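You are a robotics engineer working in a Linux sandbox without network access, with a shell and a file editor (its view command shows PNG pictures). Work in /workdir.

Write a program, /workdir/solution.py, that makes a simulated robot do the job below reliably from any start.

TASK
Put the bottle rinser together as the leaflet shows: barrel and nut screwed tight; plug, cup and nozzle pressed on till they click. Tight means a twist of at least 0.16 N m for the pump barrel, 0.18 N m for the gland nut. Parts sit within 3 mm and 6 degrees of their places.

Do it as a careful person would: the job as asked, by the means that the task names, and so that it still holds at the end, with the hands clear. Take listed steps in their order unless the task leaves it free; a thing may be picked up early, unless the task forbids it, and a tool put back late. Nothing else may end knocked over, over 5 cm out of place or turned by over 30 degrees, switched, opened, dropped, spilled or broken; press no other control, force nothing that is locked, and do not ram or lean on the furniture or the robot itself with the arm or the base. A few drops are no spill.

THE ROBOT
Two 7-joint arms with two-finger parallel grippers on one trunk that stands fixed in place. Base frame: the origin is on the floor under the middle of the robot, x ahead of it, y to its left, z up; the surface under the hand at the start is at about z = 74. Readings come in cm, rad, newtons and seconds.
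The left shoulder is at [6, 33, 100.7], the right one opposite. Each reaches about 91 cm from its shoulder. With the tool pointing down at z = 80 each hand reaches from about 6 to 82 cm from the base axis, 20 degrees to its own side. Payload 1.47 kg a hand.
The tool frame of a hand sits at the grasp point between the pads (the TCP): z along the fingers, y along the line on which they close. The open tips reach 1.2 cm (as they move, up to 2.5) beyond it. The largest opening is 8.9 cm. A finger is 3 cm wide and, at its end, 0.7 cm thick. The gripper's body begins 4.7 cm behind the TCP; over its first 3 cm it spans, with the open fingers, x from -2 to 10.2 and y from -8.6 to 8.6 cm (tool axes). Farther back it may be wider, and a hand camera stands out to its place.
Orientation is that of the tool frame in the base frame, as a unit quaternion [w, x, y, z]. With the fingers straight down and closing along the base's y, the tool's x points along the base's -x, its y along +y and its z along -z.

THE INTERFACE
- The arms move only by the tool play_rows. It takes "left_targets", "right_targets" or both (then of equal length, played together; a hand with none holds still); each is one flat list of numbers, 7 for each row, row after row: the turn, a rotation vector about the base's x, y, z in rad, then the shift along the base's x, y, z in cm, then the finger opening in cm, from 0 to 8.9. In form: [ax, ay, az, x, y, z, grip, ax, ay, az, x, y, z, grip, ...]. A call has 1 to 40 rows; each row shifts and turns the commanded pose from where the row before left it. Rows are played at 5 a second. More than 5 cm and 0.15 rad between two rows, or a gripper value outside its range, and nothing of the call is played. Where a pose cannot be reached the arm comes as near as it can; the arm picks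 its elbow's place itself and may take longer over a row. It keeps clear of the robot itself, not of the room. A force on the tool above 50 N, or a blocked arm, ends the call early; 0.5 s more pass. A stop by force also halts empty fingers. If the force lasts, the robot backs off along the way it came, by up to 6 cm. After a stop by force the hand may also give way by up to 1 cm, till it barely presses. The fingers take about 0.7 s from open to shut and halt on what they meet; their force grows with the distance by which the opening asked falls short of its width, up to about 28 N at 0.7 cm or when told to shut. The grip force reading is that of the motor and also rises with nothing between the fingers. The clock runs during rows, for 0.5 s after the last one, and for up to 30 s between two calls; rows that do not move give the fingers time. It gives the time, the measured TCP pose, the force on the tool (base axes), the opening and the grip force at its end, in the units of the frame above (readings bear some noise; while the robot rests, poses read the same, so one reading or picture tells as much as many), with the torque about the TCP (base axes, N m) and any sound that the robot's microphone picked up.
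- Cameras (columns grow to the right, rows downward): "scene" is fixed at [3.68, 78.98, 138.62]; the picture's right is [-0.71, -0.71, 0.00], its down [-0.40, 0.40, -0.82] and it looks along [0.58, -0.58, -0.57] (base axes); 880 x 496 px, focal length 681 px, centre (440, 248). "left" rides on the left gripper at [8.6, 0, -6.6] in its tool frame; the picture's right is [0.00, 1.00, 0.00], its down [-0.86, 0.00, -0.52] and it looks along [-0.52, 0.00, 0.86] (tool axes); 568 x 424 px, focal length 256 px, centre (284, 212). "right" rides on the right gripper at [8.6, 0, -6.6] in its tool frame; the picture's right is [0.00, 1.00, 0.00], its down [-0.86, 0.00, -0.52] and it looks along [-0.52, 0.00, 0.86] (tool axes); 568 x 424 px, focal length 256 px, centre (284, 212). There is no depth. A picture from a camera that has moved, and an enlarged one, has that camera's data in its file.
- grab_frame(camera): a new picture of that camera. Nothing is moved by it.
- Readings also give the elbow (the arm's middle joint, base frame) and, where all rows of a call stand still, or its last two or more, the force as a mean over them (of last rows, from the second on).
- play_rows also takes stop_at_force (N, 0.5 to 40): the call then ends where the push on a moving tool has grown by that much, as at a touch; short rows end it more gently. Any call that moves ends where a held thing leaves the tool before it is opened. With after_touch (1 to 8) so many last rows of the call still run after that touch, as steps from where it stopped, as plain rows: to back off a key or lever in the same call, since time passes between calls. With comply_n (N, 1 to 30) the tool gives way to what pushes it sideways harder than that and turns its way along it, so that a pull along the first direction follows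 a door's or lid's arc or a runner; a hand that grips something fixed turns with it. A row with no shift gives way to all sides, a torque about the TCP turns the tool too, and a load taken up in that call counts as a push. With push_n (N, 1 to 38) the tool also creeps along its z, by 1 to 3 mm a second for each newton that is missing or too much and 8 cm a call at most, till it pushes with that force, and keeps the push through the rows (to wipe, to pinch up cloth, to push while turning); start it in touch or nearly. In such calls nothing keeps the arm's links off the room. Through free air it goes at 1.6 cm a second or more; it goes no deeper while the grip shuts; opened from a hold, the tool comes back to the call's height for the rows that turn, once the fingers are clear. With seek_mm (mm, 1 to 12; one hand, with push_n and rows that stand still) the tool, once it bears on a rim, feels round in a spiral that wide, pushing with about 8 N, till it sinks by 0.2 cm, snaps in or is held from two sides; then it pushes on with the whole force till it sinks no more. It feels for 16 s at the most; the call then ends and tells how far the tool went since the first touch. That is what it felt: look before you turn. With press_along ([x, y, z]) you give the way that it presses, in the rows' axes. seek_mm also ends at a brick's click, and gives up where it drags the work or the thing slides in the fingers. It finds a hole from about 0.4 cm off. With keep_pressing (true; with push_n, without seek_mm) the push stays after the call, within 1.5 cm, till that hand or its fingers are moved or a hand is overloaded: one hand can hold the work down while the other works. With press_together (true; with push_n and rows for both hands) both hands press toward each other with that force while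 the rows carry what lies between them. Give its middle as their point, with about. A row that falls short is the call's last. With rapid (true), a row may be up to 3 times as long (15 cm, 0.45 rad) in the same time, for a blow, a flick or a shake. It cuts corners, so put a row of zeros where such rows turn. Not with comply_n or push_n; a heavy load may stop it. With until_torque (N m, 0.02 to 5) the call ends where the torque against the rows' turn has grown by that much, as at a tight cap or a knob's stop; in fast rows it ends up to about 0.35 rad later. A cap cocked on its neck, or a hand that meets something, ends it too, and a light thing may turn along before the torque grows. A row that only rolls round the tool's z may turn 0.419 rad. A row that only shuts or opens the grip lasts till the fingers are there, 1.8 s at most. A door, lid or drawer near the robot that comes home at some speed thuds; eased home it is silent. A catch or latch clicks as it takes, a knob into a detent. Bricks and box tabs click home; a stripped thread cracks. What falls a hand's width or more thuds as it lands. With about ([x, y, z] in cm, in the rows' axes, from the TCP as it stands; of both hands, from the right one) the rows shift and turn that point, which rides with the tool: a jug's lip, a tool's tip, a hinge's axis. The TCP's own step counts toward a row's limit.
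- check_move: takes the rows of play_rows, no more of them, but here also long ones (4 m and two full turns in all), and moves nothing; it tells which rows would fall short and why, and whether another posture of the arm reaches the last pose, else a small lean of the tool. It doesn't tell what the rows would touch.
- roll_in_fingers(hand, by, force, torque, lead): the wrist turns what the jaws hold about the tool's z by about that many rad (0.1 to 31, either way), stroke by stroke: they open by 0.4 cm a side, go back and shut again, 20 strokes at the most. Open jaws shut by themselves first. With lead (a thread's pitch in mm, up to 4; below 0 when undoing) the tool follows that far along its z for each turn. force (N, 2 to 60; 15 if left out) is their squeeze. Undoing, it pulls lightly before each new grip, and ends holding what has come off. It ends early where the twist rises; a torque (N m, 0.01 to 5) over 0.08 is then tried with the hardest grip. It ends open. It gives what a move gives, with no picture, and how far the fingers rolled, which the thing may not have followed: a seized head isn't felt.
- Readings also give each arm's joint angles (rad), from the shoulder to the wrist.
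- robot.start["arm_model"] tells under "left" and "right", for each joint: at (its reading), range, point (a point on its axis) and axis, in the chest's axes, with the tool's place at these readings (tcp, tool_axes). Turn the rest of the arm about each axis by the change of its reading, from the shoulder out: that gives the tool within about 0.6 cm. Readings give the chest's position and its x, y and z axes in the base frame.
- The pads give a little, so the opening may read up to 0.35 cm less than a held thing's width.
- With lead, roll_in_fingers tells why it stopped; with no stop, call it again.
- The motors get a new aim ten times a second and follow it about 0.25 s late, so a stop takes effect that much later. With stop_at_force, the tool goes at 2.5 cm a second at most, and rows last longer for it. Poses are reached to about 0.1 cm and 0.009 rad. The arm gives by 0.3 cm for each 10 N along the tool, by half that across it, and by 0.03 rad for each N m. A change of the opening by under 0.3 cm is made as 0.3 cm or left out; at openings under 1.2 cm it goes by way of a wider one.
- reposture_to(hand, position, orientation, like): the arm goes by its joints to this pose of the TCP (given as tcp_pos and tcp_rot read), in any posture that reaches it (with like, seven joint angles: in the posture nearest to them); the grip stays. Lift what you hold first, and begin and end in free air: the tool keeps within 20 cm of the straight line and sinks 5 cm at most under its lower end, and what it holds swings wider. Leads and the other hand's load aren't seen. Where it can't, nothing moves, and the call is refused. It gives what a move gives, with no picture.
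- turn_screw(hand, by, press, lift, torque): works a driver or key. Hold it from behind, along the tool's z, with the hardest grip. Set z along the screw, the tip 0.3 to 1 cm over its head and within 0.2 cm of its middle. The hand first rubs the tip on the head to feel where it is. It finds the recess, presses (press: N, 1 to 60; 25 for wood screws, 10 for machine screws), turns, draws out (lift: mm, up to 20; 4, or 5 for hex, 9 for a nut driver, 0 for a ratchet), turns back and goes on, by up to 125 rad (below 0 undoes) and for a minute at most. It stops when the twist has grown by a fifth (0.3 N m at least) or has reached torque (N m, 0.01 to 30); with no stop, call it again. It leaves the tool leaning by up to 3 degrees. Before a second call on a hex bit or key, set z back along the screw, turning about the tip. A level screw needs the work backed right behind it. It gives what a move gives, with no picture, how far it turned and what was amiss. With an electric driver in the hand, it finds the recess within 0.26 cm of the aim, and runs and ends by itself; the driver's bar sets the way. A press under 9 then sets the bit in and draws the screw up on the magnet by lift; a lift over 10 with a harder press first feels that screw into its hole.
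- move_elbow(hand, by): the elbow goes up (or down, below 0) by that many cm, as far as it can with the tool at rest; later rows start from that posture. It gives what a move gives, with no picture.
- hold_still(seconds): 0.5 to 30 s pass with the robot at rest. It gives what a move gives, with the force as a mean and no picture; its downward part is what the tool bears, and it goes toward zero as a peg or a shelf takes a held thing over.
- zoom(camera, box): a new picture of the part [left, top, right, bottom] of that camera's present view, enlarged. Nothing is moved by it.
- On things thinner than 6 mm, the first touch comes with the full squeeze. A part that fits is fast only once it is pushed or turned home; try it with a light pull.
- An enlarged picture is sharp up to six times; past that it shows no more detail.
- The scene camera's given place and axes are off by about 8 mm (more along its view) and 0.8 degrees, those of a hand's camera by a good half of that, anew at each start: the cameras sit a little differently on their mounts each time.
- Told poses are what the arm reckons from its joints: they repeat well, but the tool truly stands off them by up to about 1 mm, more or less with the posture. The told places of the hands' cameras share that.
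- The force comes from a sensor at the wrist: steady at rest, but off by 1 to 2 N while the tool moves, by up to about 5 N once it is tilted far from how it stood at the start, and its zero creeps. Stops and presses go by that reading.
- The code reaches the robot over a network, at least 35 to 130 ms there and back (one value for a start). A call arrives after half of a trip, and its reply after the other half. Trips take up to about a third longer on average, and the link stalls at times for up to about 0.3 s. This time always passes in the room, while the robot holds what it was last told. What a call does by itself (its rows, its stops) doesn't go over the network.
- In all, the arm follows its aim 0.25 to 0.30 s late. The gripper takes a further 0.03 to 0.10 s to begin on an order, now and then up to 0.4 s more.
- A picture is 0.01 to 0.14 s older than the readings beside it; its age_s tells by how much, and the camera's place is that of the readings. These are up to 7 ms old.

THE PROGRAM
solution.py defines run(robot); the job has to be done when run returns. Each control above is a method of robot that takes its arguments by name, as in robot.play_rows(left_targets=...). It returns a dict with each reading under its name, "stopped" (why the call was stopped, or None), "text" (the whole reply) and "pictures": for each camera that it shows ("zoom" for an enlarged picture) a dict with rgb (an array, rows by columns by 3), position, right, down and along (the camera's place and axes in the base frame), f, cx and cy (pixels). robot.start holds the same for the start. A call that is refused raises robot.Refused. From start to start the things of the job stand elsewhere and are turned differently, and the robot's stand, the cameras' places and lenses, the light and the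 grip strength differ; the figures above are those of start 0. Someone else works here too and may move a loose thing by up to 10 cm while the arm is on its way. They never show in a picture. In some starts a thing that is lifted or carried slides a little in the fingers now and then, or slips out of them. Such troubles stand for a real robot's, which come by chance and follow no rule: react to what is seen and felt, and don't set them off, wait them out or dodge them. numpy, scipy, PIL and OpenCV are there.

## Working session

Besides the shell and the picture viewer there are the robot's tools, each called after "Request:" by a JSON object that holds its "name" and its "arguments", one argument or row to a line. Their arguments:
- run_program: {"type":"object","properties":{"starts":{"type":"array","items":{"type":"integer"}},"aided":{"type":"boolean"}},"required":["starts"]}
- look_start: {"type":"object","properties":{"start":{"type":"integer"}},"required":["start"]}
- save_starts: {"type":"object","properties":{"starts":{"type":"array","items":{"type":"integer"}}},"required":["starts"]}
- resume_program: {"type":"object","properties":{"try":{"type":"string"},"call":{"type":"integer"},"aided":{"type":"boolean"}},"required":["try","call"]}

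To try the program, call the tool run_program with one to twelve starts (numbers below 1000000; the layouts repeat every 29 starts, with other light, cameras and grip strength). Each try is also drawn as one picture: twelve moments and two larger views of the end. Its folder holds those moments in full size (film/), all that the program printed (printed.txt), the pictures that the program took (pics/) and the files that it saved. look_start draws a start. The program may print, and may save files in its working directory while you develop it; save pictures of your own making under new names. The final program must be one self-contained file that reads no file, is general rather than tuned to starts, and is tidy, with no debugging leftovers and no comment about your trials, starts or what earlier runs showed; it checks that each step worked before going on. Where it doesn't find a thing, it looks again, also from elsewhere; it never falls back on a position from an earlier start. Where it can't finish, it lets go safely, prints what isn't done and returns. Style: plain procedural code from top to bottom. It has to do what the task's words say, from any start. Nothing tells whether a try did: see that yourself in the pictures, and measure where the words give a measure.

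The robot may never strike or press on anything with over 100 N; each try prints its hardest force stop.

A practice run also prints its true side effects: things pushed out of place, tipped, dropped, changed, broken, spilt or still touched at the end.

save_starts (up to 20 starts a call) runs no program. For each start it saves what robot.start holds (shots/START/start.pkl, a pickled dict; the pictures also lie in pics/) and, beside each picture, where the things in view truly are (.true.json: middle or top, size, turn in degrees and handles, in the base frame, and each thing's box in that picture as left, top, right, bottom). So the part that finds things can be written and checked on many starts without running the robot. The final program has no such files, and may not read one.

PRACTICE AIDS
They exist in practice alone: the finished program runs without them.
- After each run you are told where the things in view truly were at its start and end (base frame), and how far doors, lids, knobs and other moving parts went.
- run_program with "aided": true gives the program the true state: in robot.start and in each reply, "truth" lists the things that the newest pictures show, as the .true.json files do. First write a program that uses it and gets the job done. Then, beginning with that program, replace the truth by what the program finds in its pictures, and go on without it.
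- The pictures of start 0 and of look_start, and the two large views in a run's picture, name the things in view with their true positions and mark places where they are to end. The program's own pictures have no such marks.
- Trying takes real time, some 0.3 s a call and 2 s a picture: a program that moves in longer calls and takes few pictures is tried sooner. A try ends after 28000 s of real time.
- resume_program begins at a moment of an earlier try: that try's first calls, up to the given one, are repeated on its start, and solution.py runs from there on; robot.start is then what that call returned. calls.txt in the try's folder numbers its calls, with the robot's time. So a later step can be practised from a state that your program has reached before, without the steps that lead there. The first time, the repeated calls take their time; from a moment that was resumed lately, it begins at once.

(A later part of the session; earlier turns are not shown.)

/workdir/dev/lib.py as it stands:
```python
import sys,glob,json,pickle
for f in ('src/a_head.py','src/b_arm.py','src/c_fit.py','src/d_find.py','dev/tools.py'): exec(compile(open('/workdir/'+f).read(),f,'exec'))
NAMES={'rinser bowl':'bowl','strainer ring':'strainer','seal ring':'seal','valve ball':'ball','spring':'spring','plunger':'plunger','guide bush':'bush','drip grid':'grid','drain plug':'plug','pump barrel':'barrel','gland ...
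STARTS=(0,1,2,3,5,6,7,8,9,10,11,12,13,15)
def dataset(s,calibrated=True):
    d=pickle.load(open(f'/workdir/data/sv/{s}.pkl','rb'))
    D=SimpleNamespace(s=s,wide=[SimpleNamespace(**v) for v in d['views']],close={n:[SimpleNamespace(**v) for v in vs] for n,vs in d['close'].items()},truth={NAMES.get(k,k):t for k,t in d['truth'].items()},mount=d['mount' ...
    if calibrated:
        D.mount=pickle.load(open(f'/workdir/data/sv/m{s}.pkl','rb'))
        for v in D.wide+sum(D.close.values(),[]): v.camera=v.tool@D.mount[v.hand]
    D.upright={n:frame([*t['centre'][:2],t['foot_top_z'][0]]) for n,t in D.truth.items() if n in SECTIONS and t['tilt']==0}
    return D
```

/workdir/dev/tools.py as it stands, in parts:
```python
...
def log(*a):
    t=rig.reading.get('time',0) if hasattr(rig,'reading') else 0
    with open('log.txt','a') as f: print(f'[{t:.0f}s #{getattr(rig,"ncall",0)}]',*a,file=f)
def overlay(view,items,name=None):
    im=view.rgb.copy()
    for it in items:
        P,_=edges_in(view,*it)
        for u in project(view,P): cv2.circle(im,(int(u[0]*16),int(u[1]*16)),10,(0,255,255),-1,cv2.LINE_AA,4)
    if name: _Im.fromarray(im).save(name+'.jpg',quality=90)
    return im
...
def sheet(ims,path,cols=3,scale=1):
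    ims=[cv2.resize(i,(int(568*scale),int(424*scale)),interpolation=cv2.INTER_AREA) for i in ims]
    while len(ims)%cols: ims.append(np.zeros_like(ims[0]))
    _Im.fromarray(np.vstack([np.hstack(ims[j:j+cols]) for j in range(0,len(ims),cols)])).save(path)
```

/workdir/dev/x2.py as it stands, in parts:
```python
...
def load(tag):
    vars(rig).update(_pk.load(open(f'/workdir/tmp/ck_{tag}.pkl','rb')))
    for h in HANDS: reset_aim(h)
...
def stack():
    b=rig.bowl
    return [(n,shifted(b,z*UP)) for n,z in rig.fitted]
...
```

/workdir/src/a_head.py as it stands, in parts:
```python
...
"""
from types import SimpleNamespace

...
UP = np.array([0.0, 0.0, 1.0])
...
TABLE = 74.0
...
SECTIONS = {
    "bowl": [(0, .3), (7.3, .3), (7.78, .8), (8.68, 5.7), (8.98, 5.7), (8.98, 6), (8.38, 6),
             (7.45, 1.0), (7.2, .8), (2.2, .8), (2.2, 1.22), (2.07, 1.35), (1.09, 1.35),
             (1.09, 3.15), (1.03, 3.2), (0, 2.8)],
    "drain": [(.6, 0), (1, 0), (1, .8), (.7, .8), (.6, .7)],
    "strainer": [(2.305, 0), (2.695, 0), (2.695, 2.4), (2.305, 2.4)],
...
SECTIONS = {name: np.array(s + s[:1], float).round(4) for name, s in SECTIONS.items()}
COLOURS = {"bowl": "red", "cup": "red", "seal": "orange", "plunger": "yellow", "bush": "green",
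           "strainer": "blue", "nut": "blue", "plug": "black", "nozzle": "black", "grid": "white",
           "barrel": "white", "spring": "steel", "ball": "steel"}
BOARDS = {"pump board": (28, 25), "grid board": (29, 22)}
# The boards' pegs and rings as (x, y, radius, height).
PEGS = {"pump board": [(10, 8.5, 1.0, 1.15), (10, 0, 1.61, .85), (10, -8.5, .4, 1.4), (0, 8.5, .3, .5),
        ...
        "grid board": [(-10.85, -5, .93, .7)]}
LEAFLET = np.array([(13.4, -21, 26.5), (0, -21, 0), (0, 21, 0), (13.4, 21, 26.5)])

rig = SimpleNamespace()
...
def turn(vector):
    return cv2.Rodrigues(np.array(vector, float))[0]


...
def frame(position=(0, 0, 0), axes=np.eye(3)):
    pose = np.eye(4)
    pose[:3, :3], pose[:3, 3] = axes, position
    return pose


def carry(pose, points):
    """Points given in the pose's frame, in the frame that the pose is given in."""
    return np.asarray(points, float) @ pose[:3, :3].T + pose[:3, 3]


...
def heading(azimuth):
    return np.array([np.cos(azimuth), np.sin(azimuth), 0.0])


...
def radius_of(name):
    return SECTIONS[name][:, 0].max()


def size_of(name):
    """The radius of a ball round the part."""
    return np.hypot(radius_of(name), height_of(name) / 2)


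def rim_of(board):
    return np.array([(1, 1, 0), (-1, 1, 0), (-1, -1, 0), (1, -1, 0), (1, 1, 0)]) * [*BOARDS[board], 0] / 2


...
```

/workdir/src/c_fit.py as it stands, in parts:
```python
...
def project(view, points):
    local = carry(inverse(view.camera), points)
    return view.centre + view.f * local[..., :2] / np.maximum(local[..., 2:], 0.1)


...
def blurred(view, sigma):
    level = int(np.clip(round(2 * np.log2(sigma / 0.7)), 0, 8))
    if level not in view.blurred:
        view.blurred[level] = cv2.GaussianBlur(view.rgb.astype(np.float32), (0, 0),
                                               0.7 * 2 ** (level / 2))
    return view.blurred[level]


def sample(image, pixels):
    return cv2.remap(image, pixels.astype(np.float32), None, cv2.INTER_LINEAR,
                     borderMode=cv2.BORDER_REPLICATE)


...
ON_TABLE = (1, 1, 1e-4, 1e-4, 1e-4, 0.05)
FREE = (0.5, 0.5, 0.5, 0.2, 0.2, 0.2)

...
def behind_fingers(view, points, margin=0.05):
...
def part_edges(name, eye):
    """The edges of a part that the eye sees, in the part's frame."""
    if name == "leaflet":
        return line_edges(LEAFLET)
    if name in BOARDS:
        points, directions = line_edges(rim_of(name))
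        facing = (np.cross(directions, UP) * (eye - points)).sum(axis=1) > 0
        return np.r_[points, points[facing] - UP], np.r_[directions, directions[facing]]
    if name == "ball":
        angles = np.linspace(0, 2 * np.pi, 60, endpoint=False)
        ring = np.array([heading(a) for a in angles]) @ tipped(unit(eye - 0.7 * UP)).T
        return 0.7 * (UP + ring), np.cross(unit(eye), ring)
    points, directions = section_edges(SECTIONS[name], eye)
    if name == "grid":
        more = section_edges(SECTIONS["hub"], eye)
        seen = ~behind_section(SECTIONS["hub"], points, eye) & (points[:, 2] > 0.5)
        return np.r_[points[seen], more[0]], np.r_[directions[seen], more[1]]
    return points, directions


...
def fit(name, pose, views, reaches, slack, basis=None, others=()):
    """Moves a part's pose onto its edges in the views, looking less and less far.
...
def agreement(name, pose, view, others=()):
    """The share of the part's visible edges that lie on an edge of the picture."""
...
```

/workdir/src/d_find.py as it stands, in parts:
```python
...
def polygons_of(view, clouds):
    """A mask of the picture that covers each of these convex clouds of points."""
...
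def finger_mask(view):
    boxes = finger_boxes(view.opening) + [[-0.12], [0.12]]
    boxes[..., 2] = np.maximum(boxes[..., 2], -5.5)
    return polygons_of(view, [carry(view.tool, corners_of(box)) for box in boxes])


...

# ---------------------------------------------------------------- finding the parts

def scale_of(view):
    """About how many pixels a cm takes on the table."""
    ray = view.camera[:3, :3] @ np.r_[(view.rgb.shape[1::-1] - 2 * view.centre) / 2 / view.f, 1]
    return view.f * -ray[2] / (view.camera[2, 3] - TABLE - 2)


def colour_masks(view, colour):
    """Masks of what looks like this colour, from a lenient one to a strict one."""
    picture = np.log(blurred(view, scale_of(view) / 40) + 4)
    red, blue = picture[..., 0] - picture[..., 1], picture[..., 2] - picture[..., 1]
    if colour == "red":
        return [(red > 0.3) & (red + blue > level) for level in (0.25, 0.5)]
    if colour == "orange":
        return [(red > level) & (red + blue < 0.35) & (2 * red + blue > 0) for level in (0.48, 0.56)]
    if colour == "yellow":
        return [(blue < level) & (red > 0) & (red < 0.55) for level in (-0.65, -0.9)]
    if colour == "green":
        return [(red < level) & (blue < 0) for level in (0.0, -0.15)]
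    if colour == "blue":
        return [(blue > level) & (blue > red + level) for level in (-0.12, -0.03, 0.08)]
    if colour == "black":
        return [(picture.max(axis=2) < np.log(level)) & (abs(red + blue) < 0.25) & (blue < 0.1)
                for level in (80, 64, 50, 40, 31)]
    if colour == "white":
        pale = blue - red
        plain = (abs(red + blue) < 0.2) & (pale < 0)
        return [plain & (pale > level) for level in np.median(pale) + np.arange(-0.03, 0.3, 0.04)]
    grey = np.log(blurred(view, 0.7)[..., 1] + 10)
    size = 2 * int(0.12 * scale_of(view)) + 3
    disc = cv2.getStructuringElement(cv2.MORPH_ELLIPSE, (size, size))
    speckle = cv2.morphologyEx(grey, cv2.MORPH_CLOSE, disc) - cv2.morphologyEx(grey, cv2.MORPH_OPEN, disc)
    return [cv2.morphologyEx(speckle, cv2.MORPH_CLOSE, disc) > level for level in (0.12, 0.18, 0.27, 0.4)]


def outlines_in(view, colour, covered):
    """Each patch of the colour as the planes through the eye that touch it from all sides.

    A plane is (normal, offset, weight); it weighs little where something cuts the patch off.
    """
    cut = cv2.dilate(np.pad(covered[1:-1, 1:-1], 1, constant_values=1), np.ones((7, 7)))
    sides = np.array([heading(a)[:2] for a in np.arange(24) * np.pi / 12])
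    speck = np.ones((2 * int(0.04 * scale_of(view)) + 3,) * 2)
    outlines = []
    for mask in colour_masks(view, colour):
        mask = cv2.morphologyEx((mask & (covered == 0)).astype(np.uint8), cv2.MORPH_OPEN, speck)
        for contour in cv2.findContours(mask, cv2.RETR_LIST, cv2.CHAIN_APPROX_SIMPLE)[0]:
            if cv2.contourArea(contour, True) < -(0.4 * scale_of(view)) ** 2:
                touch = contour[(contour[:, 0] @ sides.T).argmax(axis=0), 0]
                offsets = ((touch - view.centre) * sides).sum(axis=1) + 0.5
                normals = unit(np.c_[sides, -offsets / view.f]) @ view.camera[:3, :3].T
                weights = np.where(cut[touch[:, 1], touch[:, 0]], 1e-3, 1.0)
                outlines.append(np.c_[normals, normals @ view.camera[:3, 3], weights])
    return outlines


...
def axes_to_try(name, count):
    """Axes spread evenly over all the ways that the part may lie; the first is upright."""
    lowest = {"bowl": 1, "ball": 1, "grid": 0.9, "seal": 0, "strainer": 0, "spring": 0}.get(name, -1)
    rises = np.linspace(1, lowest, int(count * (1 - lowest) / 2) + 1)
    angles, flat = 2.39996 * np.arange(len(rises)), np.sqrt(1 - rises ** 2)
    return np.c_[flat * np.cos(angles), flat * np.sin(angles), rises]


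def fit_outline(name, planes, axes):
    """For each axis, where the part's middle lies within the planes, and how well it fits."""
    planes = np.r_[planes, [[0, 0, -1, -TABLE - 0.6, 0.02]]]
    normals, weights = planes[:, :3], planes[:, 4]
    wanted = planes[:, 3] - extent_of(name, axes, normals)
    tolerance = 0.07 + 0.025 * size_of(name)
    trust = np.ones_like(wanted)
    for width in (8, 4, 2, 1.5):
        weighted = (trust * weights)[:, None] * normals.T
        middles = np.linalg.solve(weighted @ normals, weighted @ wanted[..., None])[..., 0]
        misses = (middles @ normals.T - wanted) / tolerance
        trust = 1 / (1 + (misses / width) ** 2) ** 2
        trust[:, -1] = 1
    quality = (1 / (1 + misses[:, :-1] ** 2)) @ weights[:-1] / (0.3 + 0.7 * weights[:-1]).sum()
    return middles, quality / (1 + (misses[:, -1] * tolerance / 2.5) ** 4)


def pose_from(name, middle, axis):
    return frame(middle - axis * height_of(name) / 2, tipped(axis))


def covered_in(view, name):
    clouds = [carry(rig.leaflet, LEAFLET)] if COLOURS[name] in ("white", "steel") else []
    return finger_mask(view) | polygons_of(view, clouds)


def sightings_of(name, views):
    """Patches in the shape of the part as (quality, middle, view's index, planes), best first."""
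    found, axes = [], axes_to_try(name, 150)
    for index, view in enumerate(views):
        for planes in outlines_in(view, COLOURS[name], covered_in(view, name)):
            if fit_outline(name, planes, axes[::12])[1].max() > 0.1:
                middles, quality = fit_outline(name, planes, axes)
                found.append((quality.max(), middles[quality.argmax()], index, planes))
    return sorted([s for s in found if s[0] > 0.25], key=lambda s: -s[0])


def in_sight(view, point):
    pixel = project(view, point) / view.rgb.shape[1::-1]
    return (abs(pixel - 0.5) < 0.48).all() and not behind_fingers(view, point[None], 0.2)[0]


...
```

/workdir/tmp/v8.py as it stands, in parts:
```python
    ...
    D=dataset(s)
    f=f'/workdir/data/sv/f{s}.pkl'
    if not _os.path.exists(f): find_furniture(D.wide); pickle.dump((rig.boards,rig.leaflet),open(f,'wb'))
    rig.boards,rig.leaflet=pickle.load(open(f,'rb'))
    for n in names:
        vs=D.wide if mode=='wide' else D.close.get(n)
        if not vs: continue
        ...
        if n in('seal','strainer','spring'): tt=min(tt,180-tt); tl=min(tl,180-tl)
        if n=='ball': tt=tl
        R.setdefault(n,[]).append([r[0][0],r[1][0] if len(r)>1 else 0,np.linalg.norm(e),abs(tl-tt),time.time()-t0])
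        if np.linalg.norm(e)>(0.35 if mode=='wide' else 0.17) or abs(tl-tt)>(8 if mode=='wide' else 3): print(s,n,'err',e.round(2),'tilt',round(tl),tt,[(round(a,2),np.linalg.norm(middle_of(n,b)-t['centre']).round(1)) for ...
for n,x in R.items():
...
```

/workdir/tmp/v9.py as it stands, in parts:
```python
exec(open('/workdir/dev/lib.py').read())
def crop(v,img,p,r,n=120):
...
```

View /workdir/tmp/a.png

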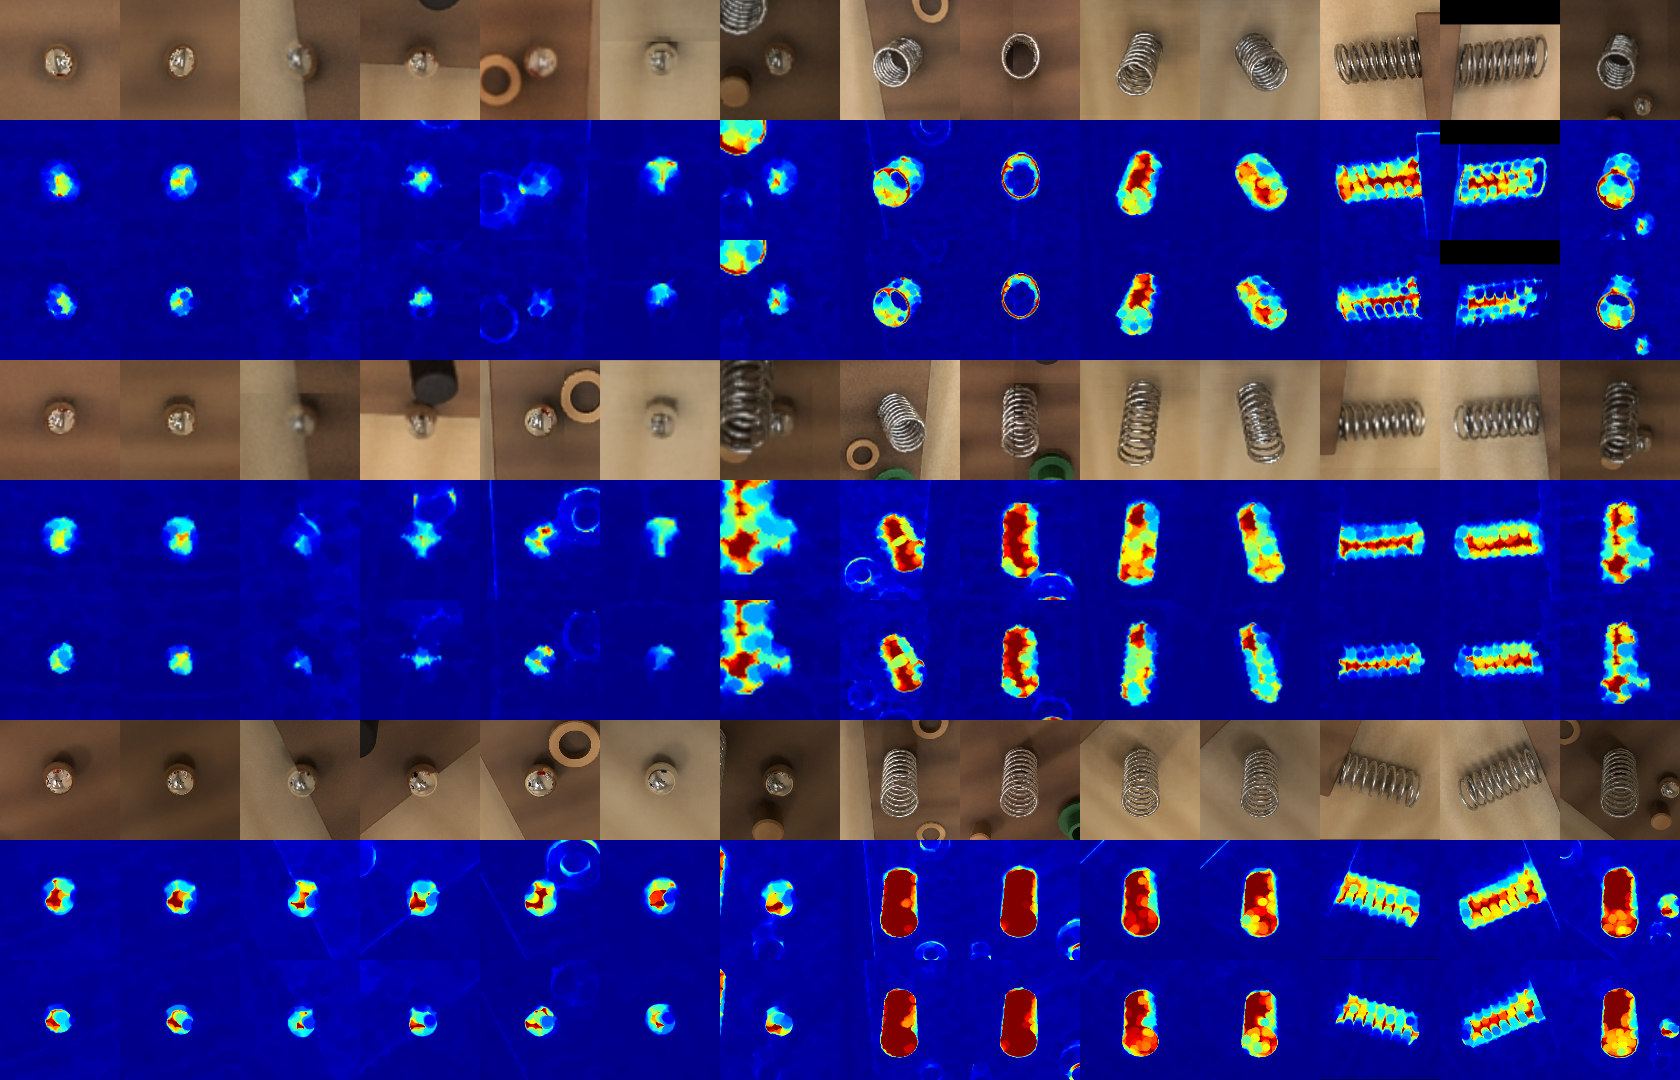

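```bash
cd /workdir && python3 - <<'EOF'
s=open('/workdir/src/a_head.py').read()
old=s[s.index("# The boards' pegs"):s.index("LEAFLET = ")]
s=s.replace(old,'''# The boards' pegs and rings as (x, y, radius, height, radius of the hole).
PEGS = {"pump board": [(10, 8.5, 1, 1.15, 0), (10, 0, 1.61, .85, 1.2), (10, -8.5, .4, 1.4, 0),
                       (0, 8.5, .3, .5, 0), (-10, 8.5, 1.03, .5, .63), (-10, 0, 1, .1, .6),
                       (-10, -8.5, .66, 1.4, 0)],
        "grid board": [(-10.85, -5, .93, .7, 0)]}
''')
s=s.replace('''def rim_of(''','''@cache
def surface_of(name, spacing):
    """Points all over the part, in its own frame."""
    section, rings = SECTIONS[name], []
    if name == "grid":
        section = np.r_[section[:-1], [(2.75, 0.93)], SECTIONS["hub"][2:]]
    for start, end in zip(section, section[1:]):
        count = int(np.linalg.norm(end - start) / spacing) + 1
        for radius, height in np.linspace(start, end, count, endpoint=False):
            angles = np.linspace(0, 2 * np.pi, int(6.3 * radius / spacing) + 1, endpoint=False)
            rings.append(np.c_[radius * np.cos(angles), radius * np.sin(angles), 0 * angles + height])
    return np.concatenate(rings)


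def rim_of(''').replace("from types import","from functools import cache\nfrom types import")
open('/workdir/src/a_head.py','w').write(s)

s=open('/workdir/src/d_find.py').read()
s=s.replace('''

# ---------------------------------------------------------------- finding the parts
''','''    rig.ground = np.full(MAP_SHAPE, TABLE, np.float32)
    for name, pose in rig.boards.items():
        paint(rig.ground, carry(pose, rim_of(name)), TABLE + 1)
        for x, y, radius, height, hole in PEGS[name]:
            paint(rig.ground, carry(pose, [x, y, 0] + radius * CIRCLE), TABLE + 1 + height)
            if hole:
                paint(rig.ground, carry(pose, [x, y, 0] + hole * CIRCLE), TABLE + 1)
    for share in np.linspace(0, 1, 120):
        behind = LEAFLET * [share, 1, 0] + np.outer([1, 0, 0, 1], [20 - 13.4 * share, 0, 0])
        paint(rig.ground, carry(rig.leaflet, behind + np.outer([0, 1, 1, 0], [13.4 * share, 0, 0])),
              TABLE + 26.5 * share)


# ---------------------------------------------------------------- height maps

MAP_CORNER, MAP_SHAPE, MAP_CELL = np.array([0, -90]), (1200, 1900), 0.1
CIRCLE = np.array([heading(angle) for angle in np.linspace(0, 2 * np.pi, 32, endpoint=False)])


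def cells_of(points):
    cells = np.round((points[..., :2] - MAP_CORNER) / MAP_CELL).astype(np.int32)
    cells = np.clip(cells, 0, np.array(MAP_SHAPE) - 1)
    return cells[..., 0], cells[..., 1]


def paint(heights, corners, height):
    cv2.fillConvexPoly(heights, np.stack(cells_of(corners)[::-1], axis=1), float(height))


def rest_error(name, pose):
    """How far the part floats over what it could lie on, or is sunk into it."""
    points = carry(pose, surface_of(name, 0.08 * size_of(name)))
    gaps = points[:, 2] - rig.ground[cells_of(points + 0.2 * CIRCLE[::8, None])]
    return max(gaps.min(), -gaps.max(axis=0).min(), 0)


# ---------------------------------------------------------------- finding the parts
''')
old=s[s.index("    grey = np.log(blurred(view, 0.7)"):s.index("def outlines_in")]
s=s.replace(old,'''    return [speckle_in(view) > level for level in (0.06, 0.1, 0.15, 0.22, 0.33)]


def disc(radius):
    return cv2.getStructuringElement(cv2.MORPH_ELLIPSE, (2 * int(radius) + 3,) * 2)


def speckle_in(view):
    """How much the picture glitters round each pixel, as bright steel does."""
    scale = scale_of(view)
    grey = np.log(blurred(view, scale / 45)[..., 1] + 10)
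    glints = cv2.morphologyEx(grey, cv2.MORPH_TOPHAT, disc(0.12 * scale))
    return cv2.morphologyEx(glints, cv2.MORPH_CLOSE, disc(0.2 * scale))


''')
s=s.replace("speck = np.ones((2 * int(0.04 * scale_of(view)) + 3,) * 2)",'speck = disc((0.1 if colour == "steel" else 0.04) * scale_of(view))')
s=s.replace('''    if name == "ball":
        return np.full(cosines.shape[:2], radius_of(name))
''','')
s=s.replace('"bowl": 1, "ball": 1,','"bowl": 1,')
old=s[s.index("def fit_outline"):s.index("    normals, weights = planes")]
s=s.replace(old,'''def fit_outline(name, planes, axes, floor=TABLE + 0.6, firmness=0.02):
    """For each axis, where the part's middle lies within the planes, and how well it fits."""
    planes = np.r_[planes, [[0, 0, -1, -floor, firmness]]]
''')
old=s[s.index("def covered_in"):s.index("def sightings_of")]
s=s.replace(old,'''def covered_in(view, name):
    """Where the fingers, or things that could be taken for the part, are in the picture."""
    clouds = [carry(rig.leaflet, LEAFLET)] if COLOURS[name] in ("white", "steel") else []
    if name == "ball":
        clouds += [carry(pose, surface_of(other, 0.5)) for other, pose in rig.loose.items()
                   if other not in ("ball", "bowl") and in_sight(view, pose[:3, 3], 1)]
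    return finger_mask(view) | polygons_of(view, clouds)


''')
s=s[:s.index("def in_sight")]+'''def in_sight(view, point, share=0.48):
    pixel = project(view, point) / view.rgb.shape[1::-1]
    return (abs(pixel - 0.5) < share).all() and not behind_fingers(view, point[None], 0.2)[0]


def ball_places(views):
    """Small pale and glittering spots as (score, pose), best first."""
    points = np.stack(np.meshgrid(np.arange(24, 88, 0.15), np.arange(-55, 65, 0.15), [0],
                                  indexing="ij"), axis=-1)[:, :, 0]
    floor = cv2.morphologyEx(rig.ground[cells_of(points)], cv2.MORPH_OPEN, disc(8))
    points[..., 2] = floor + 0.95
    total, count = np.zeros((2,) + floor.shape)
    for view in views:
        picture = np.log(blurred(view, 1) + 4)
        free = np.pad(1 - covered_in(view, "ball")[1:-1, 1:-1], 1).astype(np.float32)
        pale = np.clip(picture[..., 2] - picture[..., 0], -0.8, 0)
        pale, glitter, free = np.moveaxis(sample(np.dstack([pale, speckle_in(view), free]),
                                                 project(view, points)), 2, 0)
        pale, glitter = (cv2.morphologyEx(cv2.GaussianBlur(layer, (0, 0), 1.6), cv2.MORPH_TOPHAT, disc(6))
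                         for layer in (pale, glitter))
        free = cv2.erode(free, disc(1))
        total += np.minimum(3.2 * np.sqrt(pale * glitter), 1) * free
        count += free
    score, found = total / np.maximum(count, 1.5), []
    for _ in range(5):
        best = np.unravel_index(score.argmax(), score.shape)
        found.append((score[best], frame([*points[best][:2], floor[best]])))
        cv2.circle(score, (int(best[1]), int(best[0])), 12, 0, -1)
    return found


def best_pose(name, planes, views, presence):
    """The pose that best explains the planes and the views' edges, as (score, pose)."""
    axes, options = axes_to_try(name, 3000), []
    middles, quality = fit_outline(name, planes, axes)
    left = quality * (quality > 0.6 * quality.max())
    while left.max() > 0 and len(options) < 4:
        best = left.argmax()
        left *= axes @ axes[best] < 0.9
        options.append((quality[best], pose_from(name, middles[best], axes[best]), FREE))
    for floor in (TABLE, TABLE + 1):
        for chosen in (axes[:1], np.r_[CIRCLE, CIRCLE @ turn(UP * np.pi / 32)]):
            middles, quality = fit_outline(name, planes, chosen, floor, 1e4)
            best = quality.argmax()
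            if quality[best] > 0.4 * options[0][0]:
                options.append((quality[best], pose_from(name, middles[best], chosen[best]), SETTLED))
    results = []
    for quality, pose, slack in options:
        score = quality * presence
        if name != "spring":
            pose = fit(name, pose, views, (0.25, 0.12, 0.06), slack)
            score = 0.3 * score + 0.7 * np.mean([agreement(name, pose, view) for view in views])
        score *= 1 - 0.4 * min(rest_error(name, pose), 0.7) - 0.08 * (pose[2, 2] < -0.7)
        results.append((score * (1.05 if slack == SETTLED else 1), pose))
    return max(results, key=lambda result: result[0])


def locate(name, views):
    """The part's most likely poses in these views as (score, pose), best first."""
    if name == "ball":
        return ball_places(views)
    sightings, results = sightings_of(name, views), []
    while sightings and len(results) < 4:
        spot = sightings[0][1]
        near = [np.linalg.norm((s[1] - spot) * [1, 1, 0.5]) < 1.2 + 0.2 * size_of(name) for s in sightings]
        group = {s[2]: s[3] for s, close in reversed(list(zip(sightings, near))) if close}
        sightings = [s for s, close in zip(sightings, near) if not close]
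        seeing = [view for index, view in enumerate(views) if index in group or in_sight(view, spot)]
        presence = len(group) / max(len(seeing), 2)
        results.append(best_pose(name, np.concatenate(list(group.values())), seeing, presence))
    return sorted(results, key=lambda result: -result[0])
'''
s=s.replace('''        behind = LEAFLET * [share, 1, 0] + np.outer([1, 0, 0, 1], [20 - 13.4 * share, 0, 0])
        paint(rig.ground, carry(rig.leaflet, behind + np.outer([0, 1, 1, 0], [13.4 * share, 0, 0])),
              TABLE + 26.5 * share)
''','''        x, y, z = share * LEAFLET[0] + (1 - share) * LEAFLET[1]
        paint(rig.ground, carry(rig.leaflet, [(x, y, 0), (x, -y, 0), (20, -y, 0), (20, y, 0)]), TABLE + z)
''')
open('/workdir/src/d_find.py','w').write(s)
s=open('/workdir/src/c_fit.py').read()
s=s.replace("FREE = (0.5","SETTLED = (0.5, 0.5, 0.002, 0.001, 0.001, 0.2)\nFREE = (0.5")
open('/workdir/src/c_fit.py','w').write(s)
s=open('/workdir/tmp/v8.py').read()
s=s.replace("pickle.dump((rig.boards,rig.leaflet),","pickle.dump((rig.boards,rig.leaflet,rig.ground),").replace("rig.boards,rig.leaflet=pickle","rig.boards,rig.leaflet,rig.ground=pickle")
s=s.replace("    for n in names:\n","    g=f'/workdir/data/sv/p{s}.pkl'; rig.loose=pickle.load(open(g,'rb')) if _os.path.exists(g) else {}\n    for n in names:\n")
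s=s.replace("        if n=='ball': tt=tl\n","        if n=='ball': tt=tl\n        if mode=='wide': rig.loose[n]=p; pickle.dump(rig.loose,open(g,'wb'))\n")
s=s.replace("(0.35 if mode=='wide' else 0.17)","(0.4 if mode=='wide' else 0.22)")
open('/workdir/tmp/v8.py','w').write(s)
EOF
rm data/sv/f*.pkl; cat > tmp/r8.sh <<'EOF'
export OMP_NUM_THREADS=1 OPENBLAS_NUM_THREADS=1
cd /workdir
python3 tmp/v8.py wide ${1:-all} > tmp/o2.txt 2>&1 &
sleep ${2:-0}; python3 tmp/v8.py close ${1:-all} > tmp/o1.txt 2>&1; wait
sed 's/np.float64//g; s/[()]//g' tmp/o1.txt tmp/o2.txt
EOF
time sh tmp/r8.sh all 100
```

```text
1 ball err [-0.3  0.1  0. ] tilt 0 0.0 [1.0, 0.3, 0.04, 4.6, 0.03, 5.2, 0.03, 3.6, 0.03, 4.0]
2 ball err [-0.4  -0.05  0.  ] tilt 0 0.0 [1.0, 0.4, 0.1, 2.7, 0.05, 6.3, 0.02, 5.0, 0.02, 5.1]
3 cup err [0.14 0.13 0.14] tilt 54 55 [0.58, 0.2]
3 plunger err [0.09 0.12 0.33] tilt 1 0 [0.67, 0.4, 0.14, 11.8, 0.12, 4.4]
3 bush err [0.03 0.12 0.24] tilt 0 0 [0.66, 0.3]
3 nut err [0.09 0.13 0.21] tilt 22 21 [0.65, 0.3]
3 nozzle err [0.01 0.16 0.18] tilt 1 0 [0.76, 0.2, 0.18, 5.4]
3 spring err [0.06 0.06 0.15] tilt 4 0 [0.81, 0.2]
3 ball err [-0.15  0.2   0.  ] tilt 0 0.0 [1.0, 0.2, 0.03, 2.3, 0.03, 3.6, 0.02, 2.8, 0.02, 3.3]
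8 spring err [ 0.31 -0.73  1.35] tilt 56 90 [0.36, 1.6, 0.34, 1.5]
9 ball err [-0.25 -0.    0.  ] tilt 0 0.0 [1.0, 0.3, 0.12, 4.5, 0.05, 3.8, 0.05, 3.1, 0.03, 2.1]
10 plug err [0.18 0.02 0.04] tilt 12 0 [0.48, 0.2, 0.21, 0.6, 0.09, 5.1, 0.08, 4.5]
13 ball err [-0.35 -0.05  0.  ] tilt 0 0.0 [1.0, 0.4, 0.71, 3.3, 0.3, 3.9, 0.21, 4.4, 0.03, 5.2]
15 plunger err [ 0.32 -0.1   0.04] tilt 0 0 [0.35, 0.3, 0.35, 0.4]
bowl      score min 0.62 med 0.68 second max 0.20 margin 0.43 err med 0.04 tilt med 0.2 max 0.5 t 0.3
cup       score min 0.58 med 0.85 second max 0.58 margin 0.11 err med 0.05 tilt med 0.0 max 0.7 t 0.3
seal      score min 0.74 med 0.87 second max 0.00 margin 0.74 err med 0.09 tilt med 0.0 max 0.5 t 0.2
plunger   score min 0.35 med 0.70 second max 0.35 margin 0.00 err med 0.08 tilt med 0.0 max 0.7 t 0.3
bush      score min 0.66 med 0.77 second max 0.00 margin 0.66 err med 0.06 tilt med 0.0 max 0.5 t 0.2
strainer  score min 0.79 med 0.87 second max 0.14 margin 0.66 err med 0.06 tilt med 0.0 max 0.4 t 0.2
nut       score min 0.64 med 0.72 second max 0.00 margin 0.64 err med 0.05 tilt med 0.0 max 0.8 t 0.2
plug      score min 0.44 med 0.63 second max 0.64 margin 0.02 err med 0.07 tilt med 0.0 max 11.7 t 0.6
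nozzle    score min 0.76 med 0.82 second max 0.55 margin 0.25 err med 0.05 tilt med 0.0 max 0.8 t 0.5
grid      score min 0.94 med 0.96 second max 0.48 margin 0.48 err med 0.05 tilt med 0.0 max 0.0 t 0.6
barrel    score min 0.47 med 0.77 second max 0.54 margin 0.06 err med 0.08 tilt med 0.0 max 1.0 t 0.9
spring    score min 0.36 med 0.88 second max 0.48 margin 0.02 err med 0.08 tilt med 0.0 max 34.2 t 0.2
ball      score min 0.53 med 0.99 second max 0.71 margin 0.29 err med 0.21 tilt med 0.0 max 0.0 t 0.1
2 bowl err [69.42 51.53 -0.3 ] tilt 0 0 [0.67, 86.5, 0.63, 0.1, 0.38, 40.8, 0.29, 45.8]
2 plunger err [ 0.6  -0.13 -0.96] tilt 0 0 [0.51, 1.1, 0.23, 4.6]
5 ball err [ -6.35 -41.65  -1.  ] tilt 0 0.0 [0.47, 42.1, 0.34, 0.1, 0.3, 42.1, 0.29, 42.1, 0.27, 35.6]
7 bowl err [73.88 56.43 -0.3 ] tilt 0 0 [0.69, 93.0, 0.59, 0.0, 0.2, 40.8]
8 spring err [ 0.07 -0.02  0.39] tilt 69 90 [0.55, 0.4, 0.39, 1.1, 0.27, 113.4, 0.25, 45.3]
9 bowl err [66.44 58.3  -0.3 ] tilt 0 0 [0.68, 88.4, 0.67, 0.0, 0.35, 45.2, 0.33, 34.0]
10 ball err [ -4.7 -18.9   0. ] tilt 0 0.0 [0.36, 19.5, 0.36, 0.2, 0.34, 47.8, 0.22, 20.6, 0.18, 55.1]
12 spring err [0.12 0.21 0.43] tilt 78 90 [0.5, 0.5, 0.36, 41.9, 0.35, 97.3, 0.32, 73.8]
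13 cup err [ 0.51 -0.5  -0.82] tilt 55 55 [0.46, 1.1, 0.37, 20.1, 0.31, 52.9, 0.25, 51.1]
bowl      score min 0.60 med 0.64 second max 0.67 margin 0.01 err med 0.07 tilt med 0.1 max 0.4 t 0.7
cup       score min 0.46 med 0.88 second max 0.55 margin 0.08 err med 0.05 tilt med 0.0 max 0.5 t 0.9
seal      score min 0.66 med 0.88 second max 0.74 margin 0.16 err med 0.08 tilt med 0.0 max 4.8 t 0.5
plunger   score min 0.51 med 0.74 second max 0.54 margin 0.10 err med 0.12 tilt med 0.0 max 6.5 t 0.4
bush      score min 0.72 med 0.82 second max 0.70 margin 0.12 err med 0.05 tilt med 0.0 max 0.9 t 0.6
strainer  score min 0.84 med 0.89 second max 0.80 margin 0.15 err med 0.05 tilt med 0.0 max 0.9 t 0.8
nut       score min 0.75 med 0.80 second max 0.80 margin 0.04 err med 0.05 tilt med 0.0 max 4.6 t 0.7
plug      score min 0.55 med 0.81 second max 0.71 margin 0.01 err med 0.06 tilt med 0.0 max 6.3 t 1.8
nozzle    score min 0.76 med 0.85 second max 0.72 margin 0.13 err med 0.05 tilt med 0.0 max 0.0 t 1.7
grid      score min 0.92 med 0.96 second max 0.37 margin 0.57 err med 0.04 tilt med 0.0 max 0.0 t 1.0
barrel    score min 0.64 med 0.82 second max 0.77 margin 0.07 err med 0.07 tilt med 0.0 max 1.2 t 1.6
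spring    score min 0.50 med 0.78 second max 0.67 margin 0.01 err med 0.08 tilt med 0.0 max 21.4 t 0.3
ball      score min 0.36 med 0.69 second max 0.70 margin 0.01 err med 0.17 tilt med 0.0 max 0.0 t 0.2
real	2m56.375s
user	3m57.808s
sys	0m1.410s
```

```bash
cd /workdir && cat > tmp/v10.py <<'EOF'
exec(open('/workdir/dev/lib.py').read())
ims=[]
for a in sys.argv[1:]:
    s,n=a.split(':'); D=dataset(int(s)); rig.boards,rig.leaflet,rig.ground=pickle.load(open(f'/workdir/data/sv/f{s}.pkl','rb')); rig.loose=pickle.load(open(f'/workdir/data/sv/p{s}.pkl','rb'))
    r=locate(n,D.close[n])
    for v in D.close[n]:
        im=overlay(v,[(n,r[0][1])]); cv2.putText(im,f'{a} {r[0][0]:.2f}',(5,30),0,1,(255,255,0),2); ims.append(im)
        if n=='spring':
            m=sum(colour_masks(v,COLOURS[n]))*1.0; ims.append(np.dstack([m/m.max()*255]*3).astype(np.uint8))
sheet(ims,'/workdir/tmp/a.png',4,0.72)
EOF
python3 tmp/v10.py 8:spring 12:spring 15:plunger 10:plug 3:barrel 9:barrel
```

```text
(no output)
```

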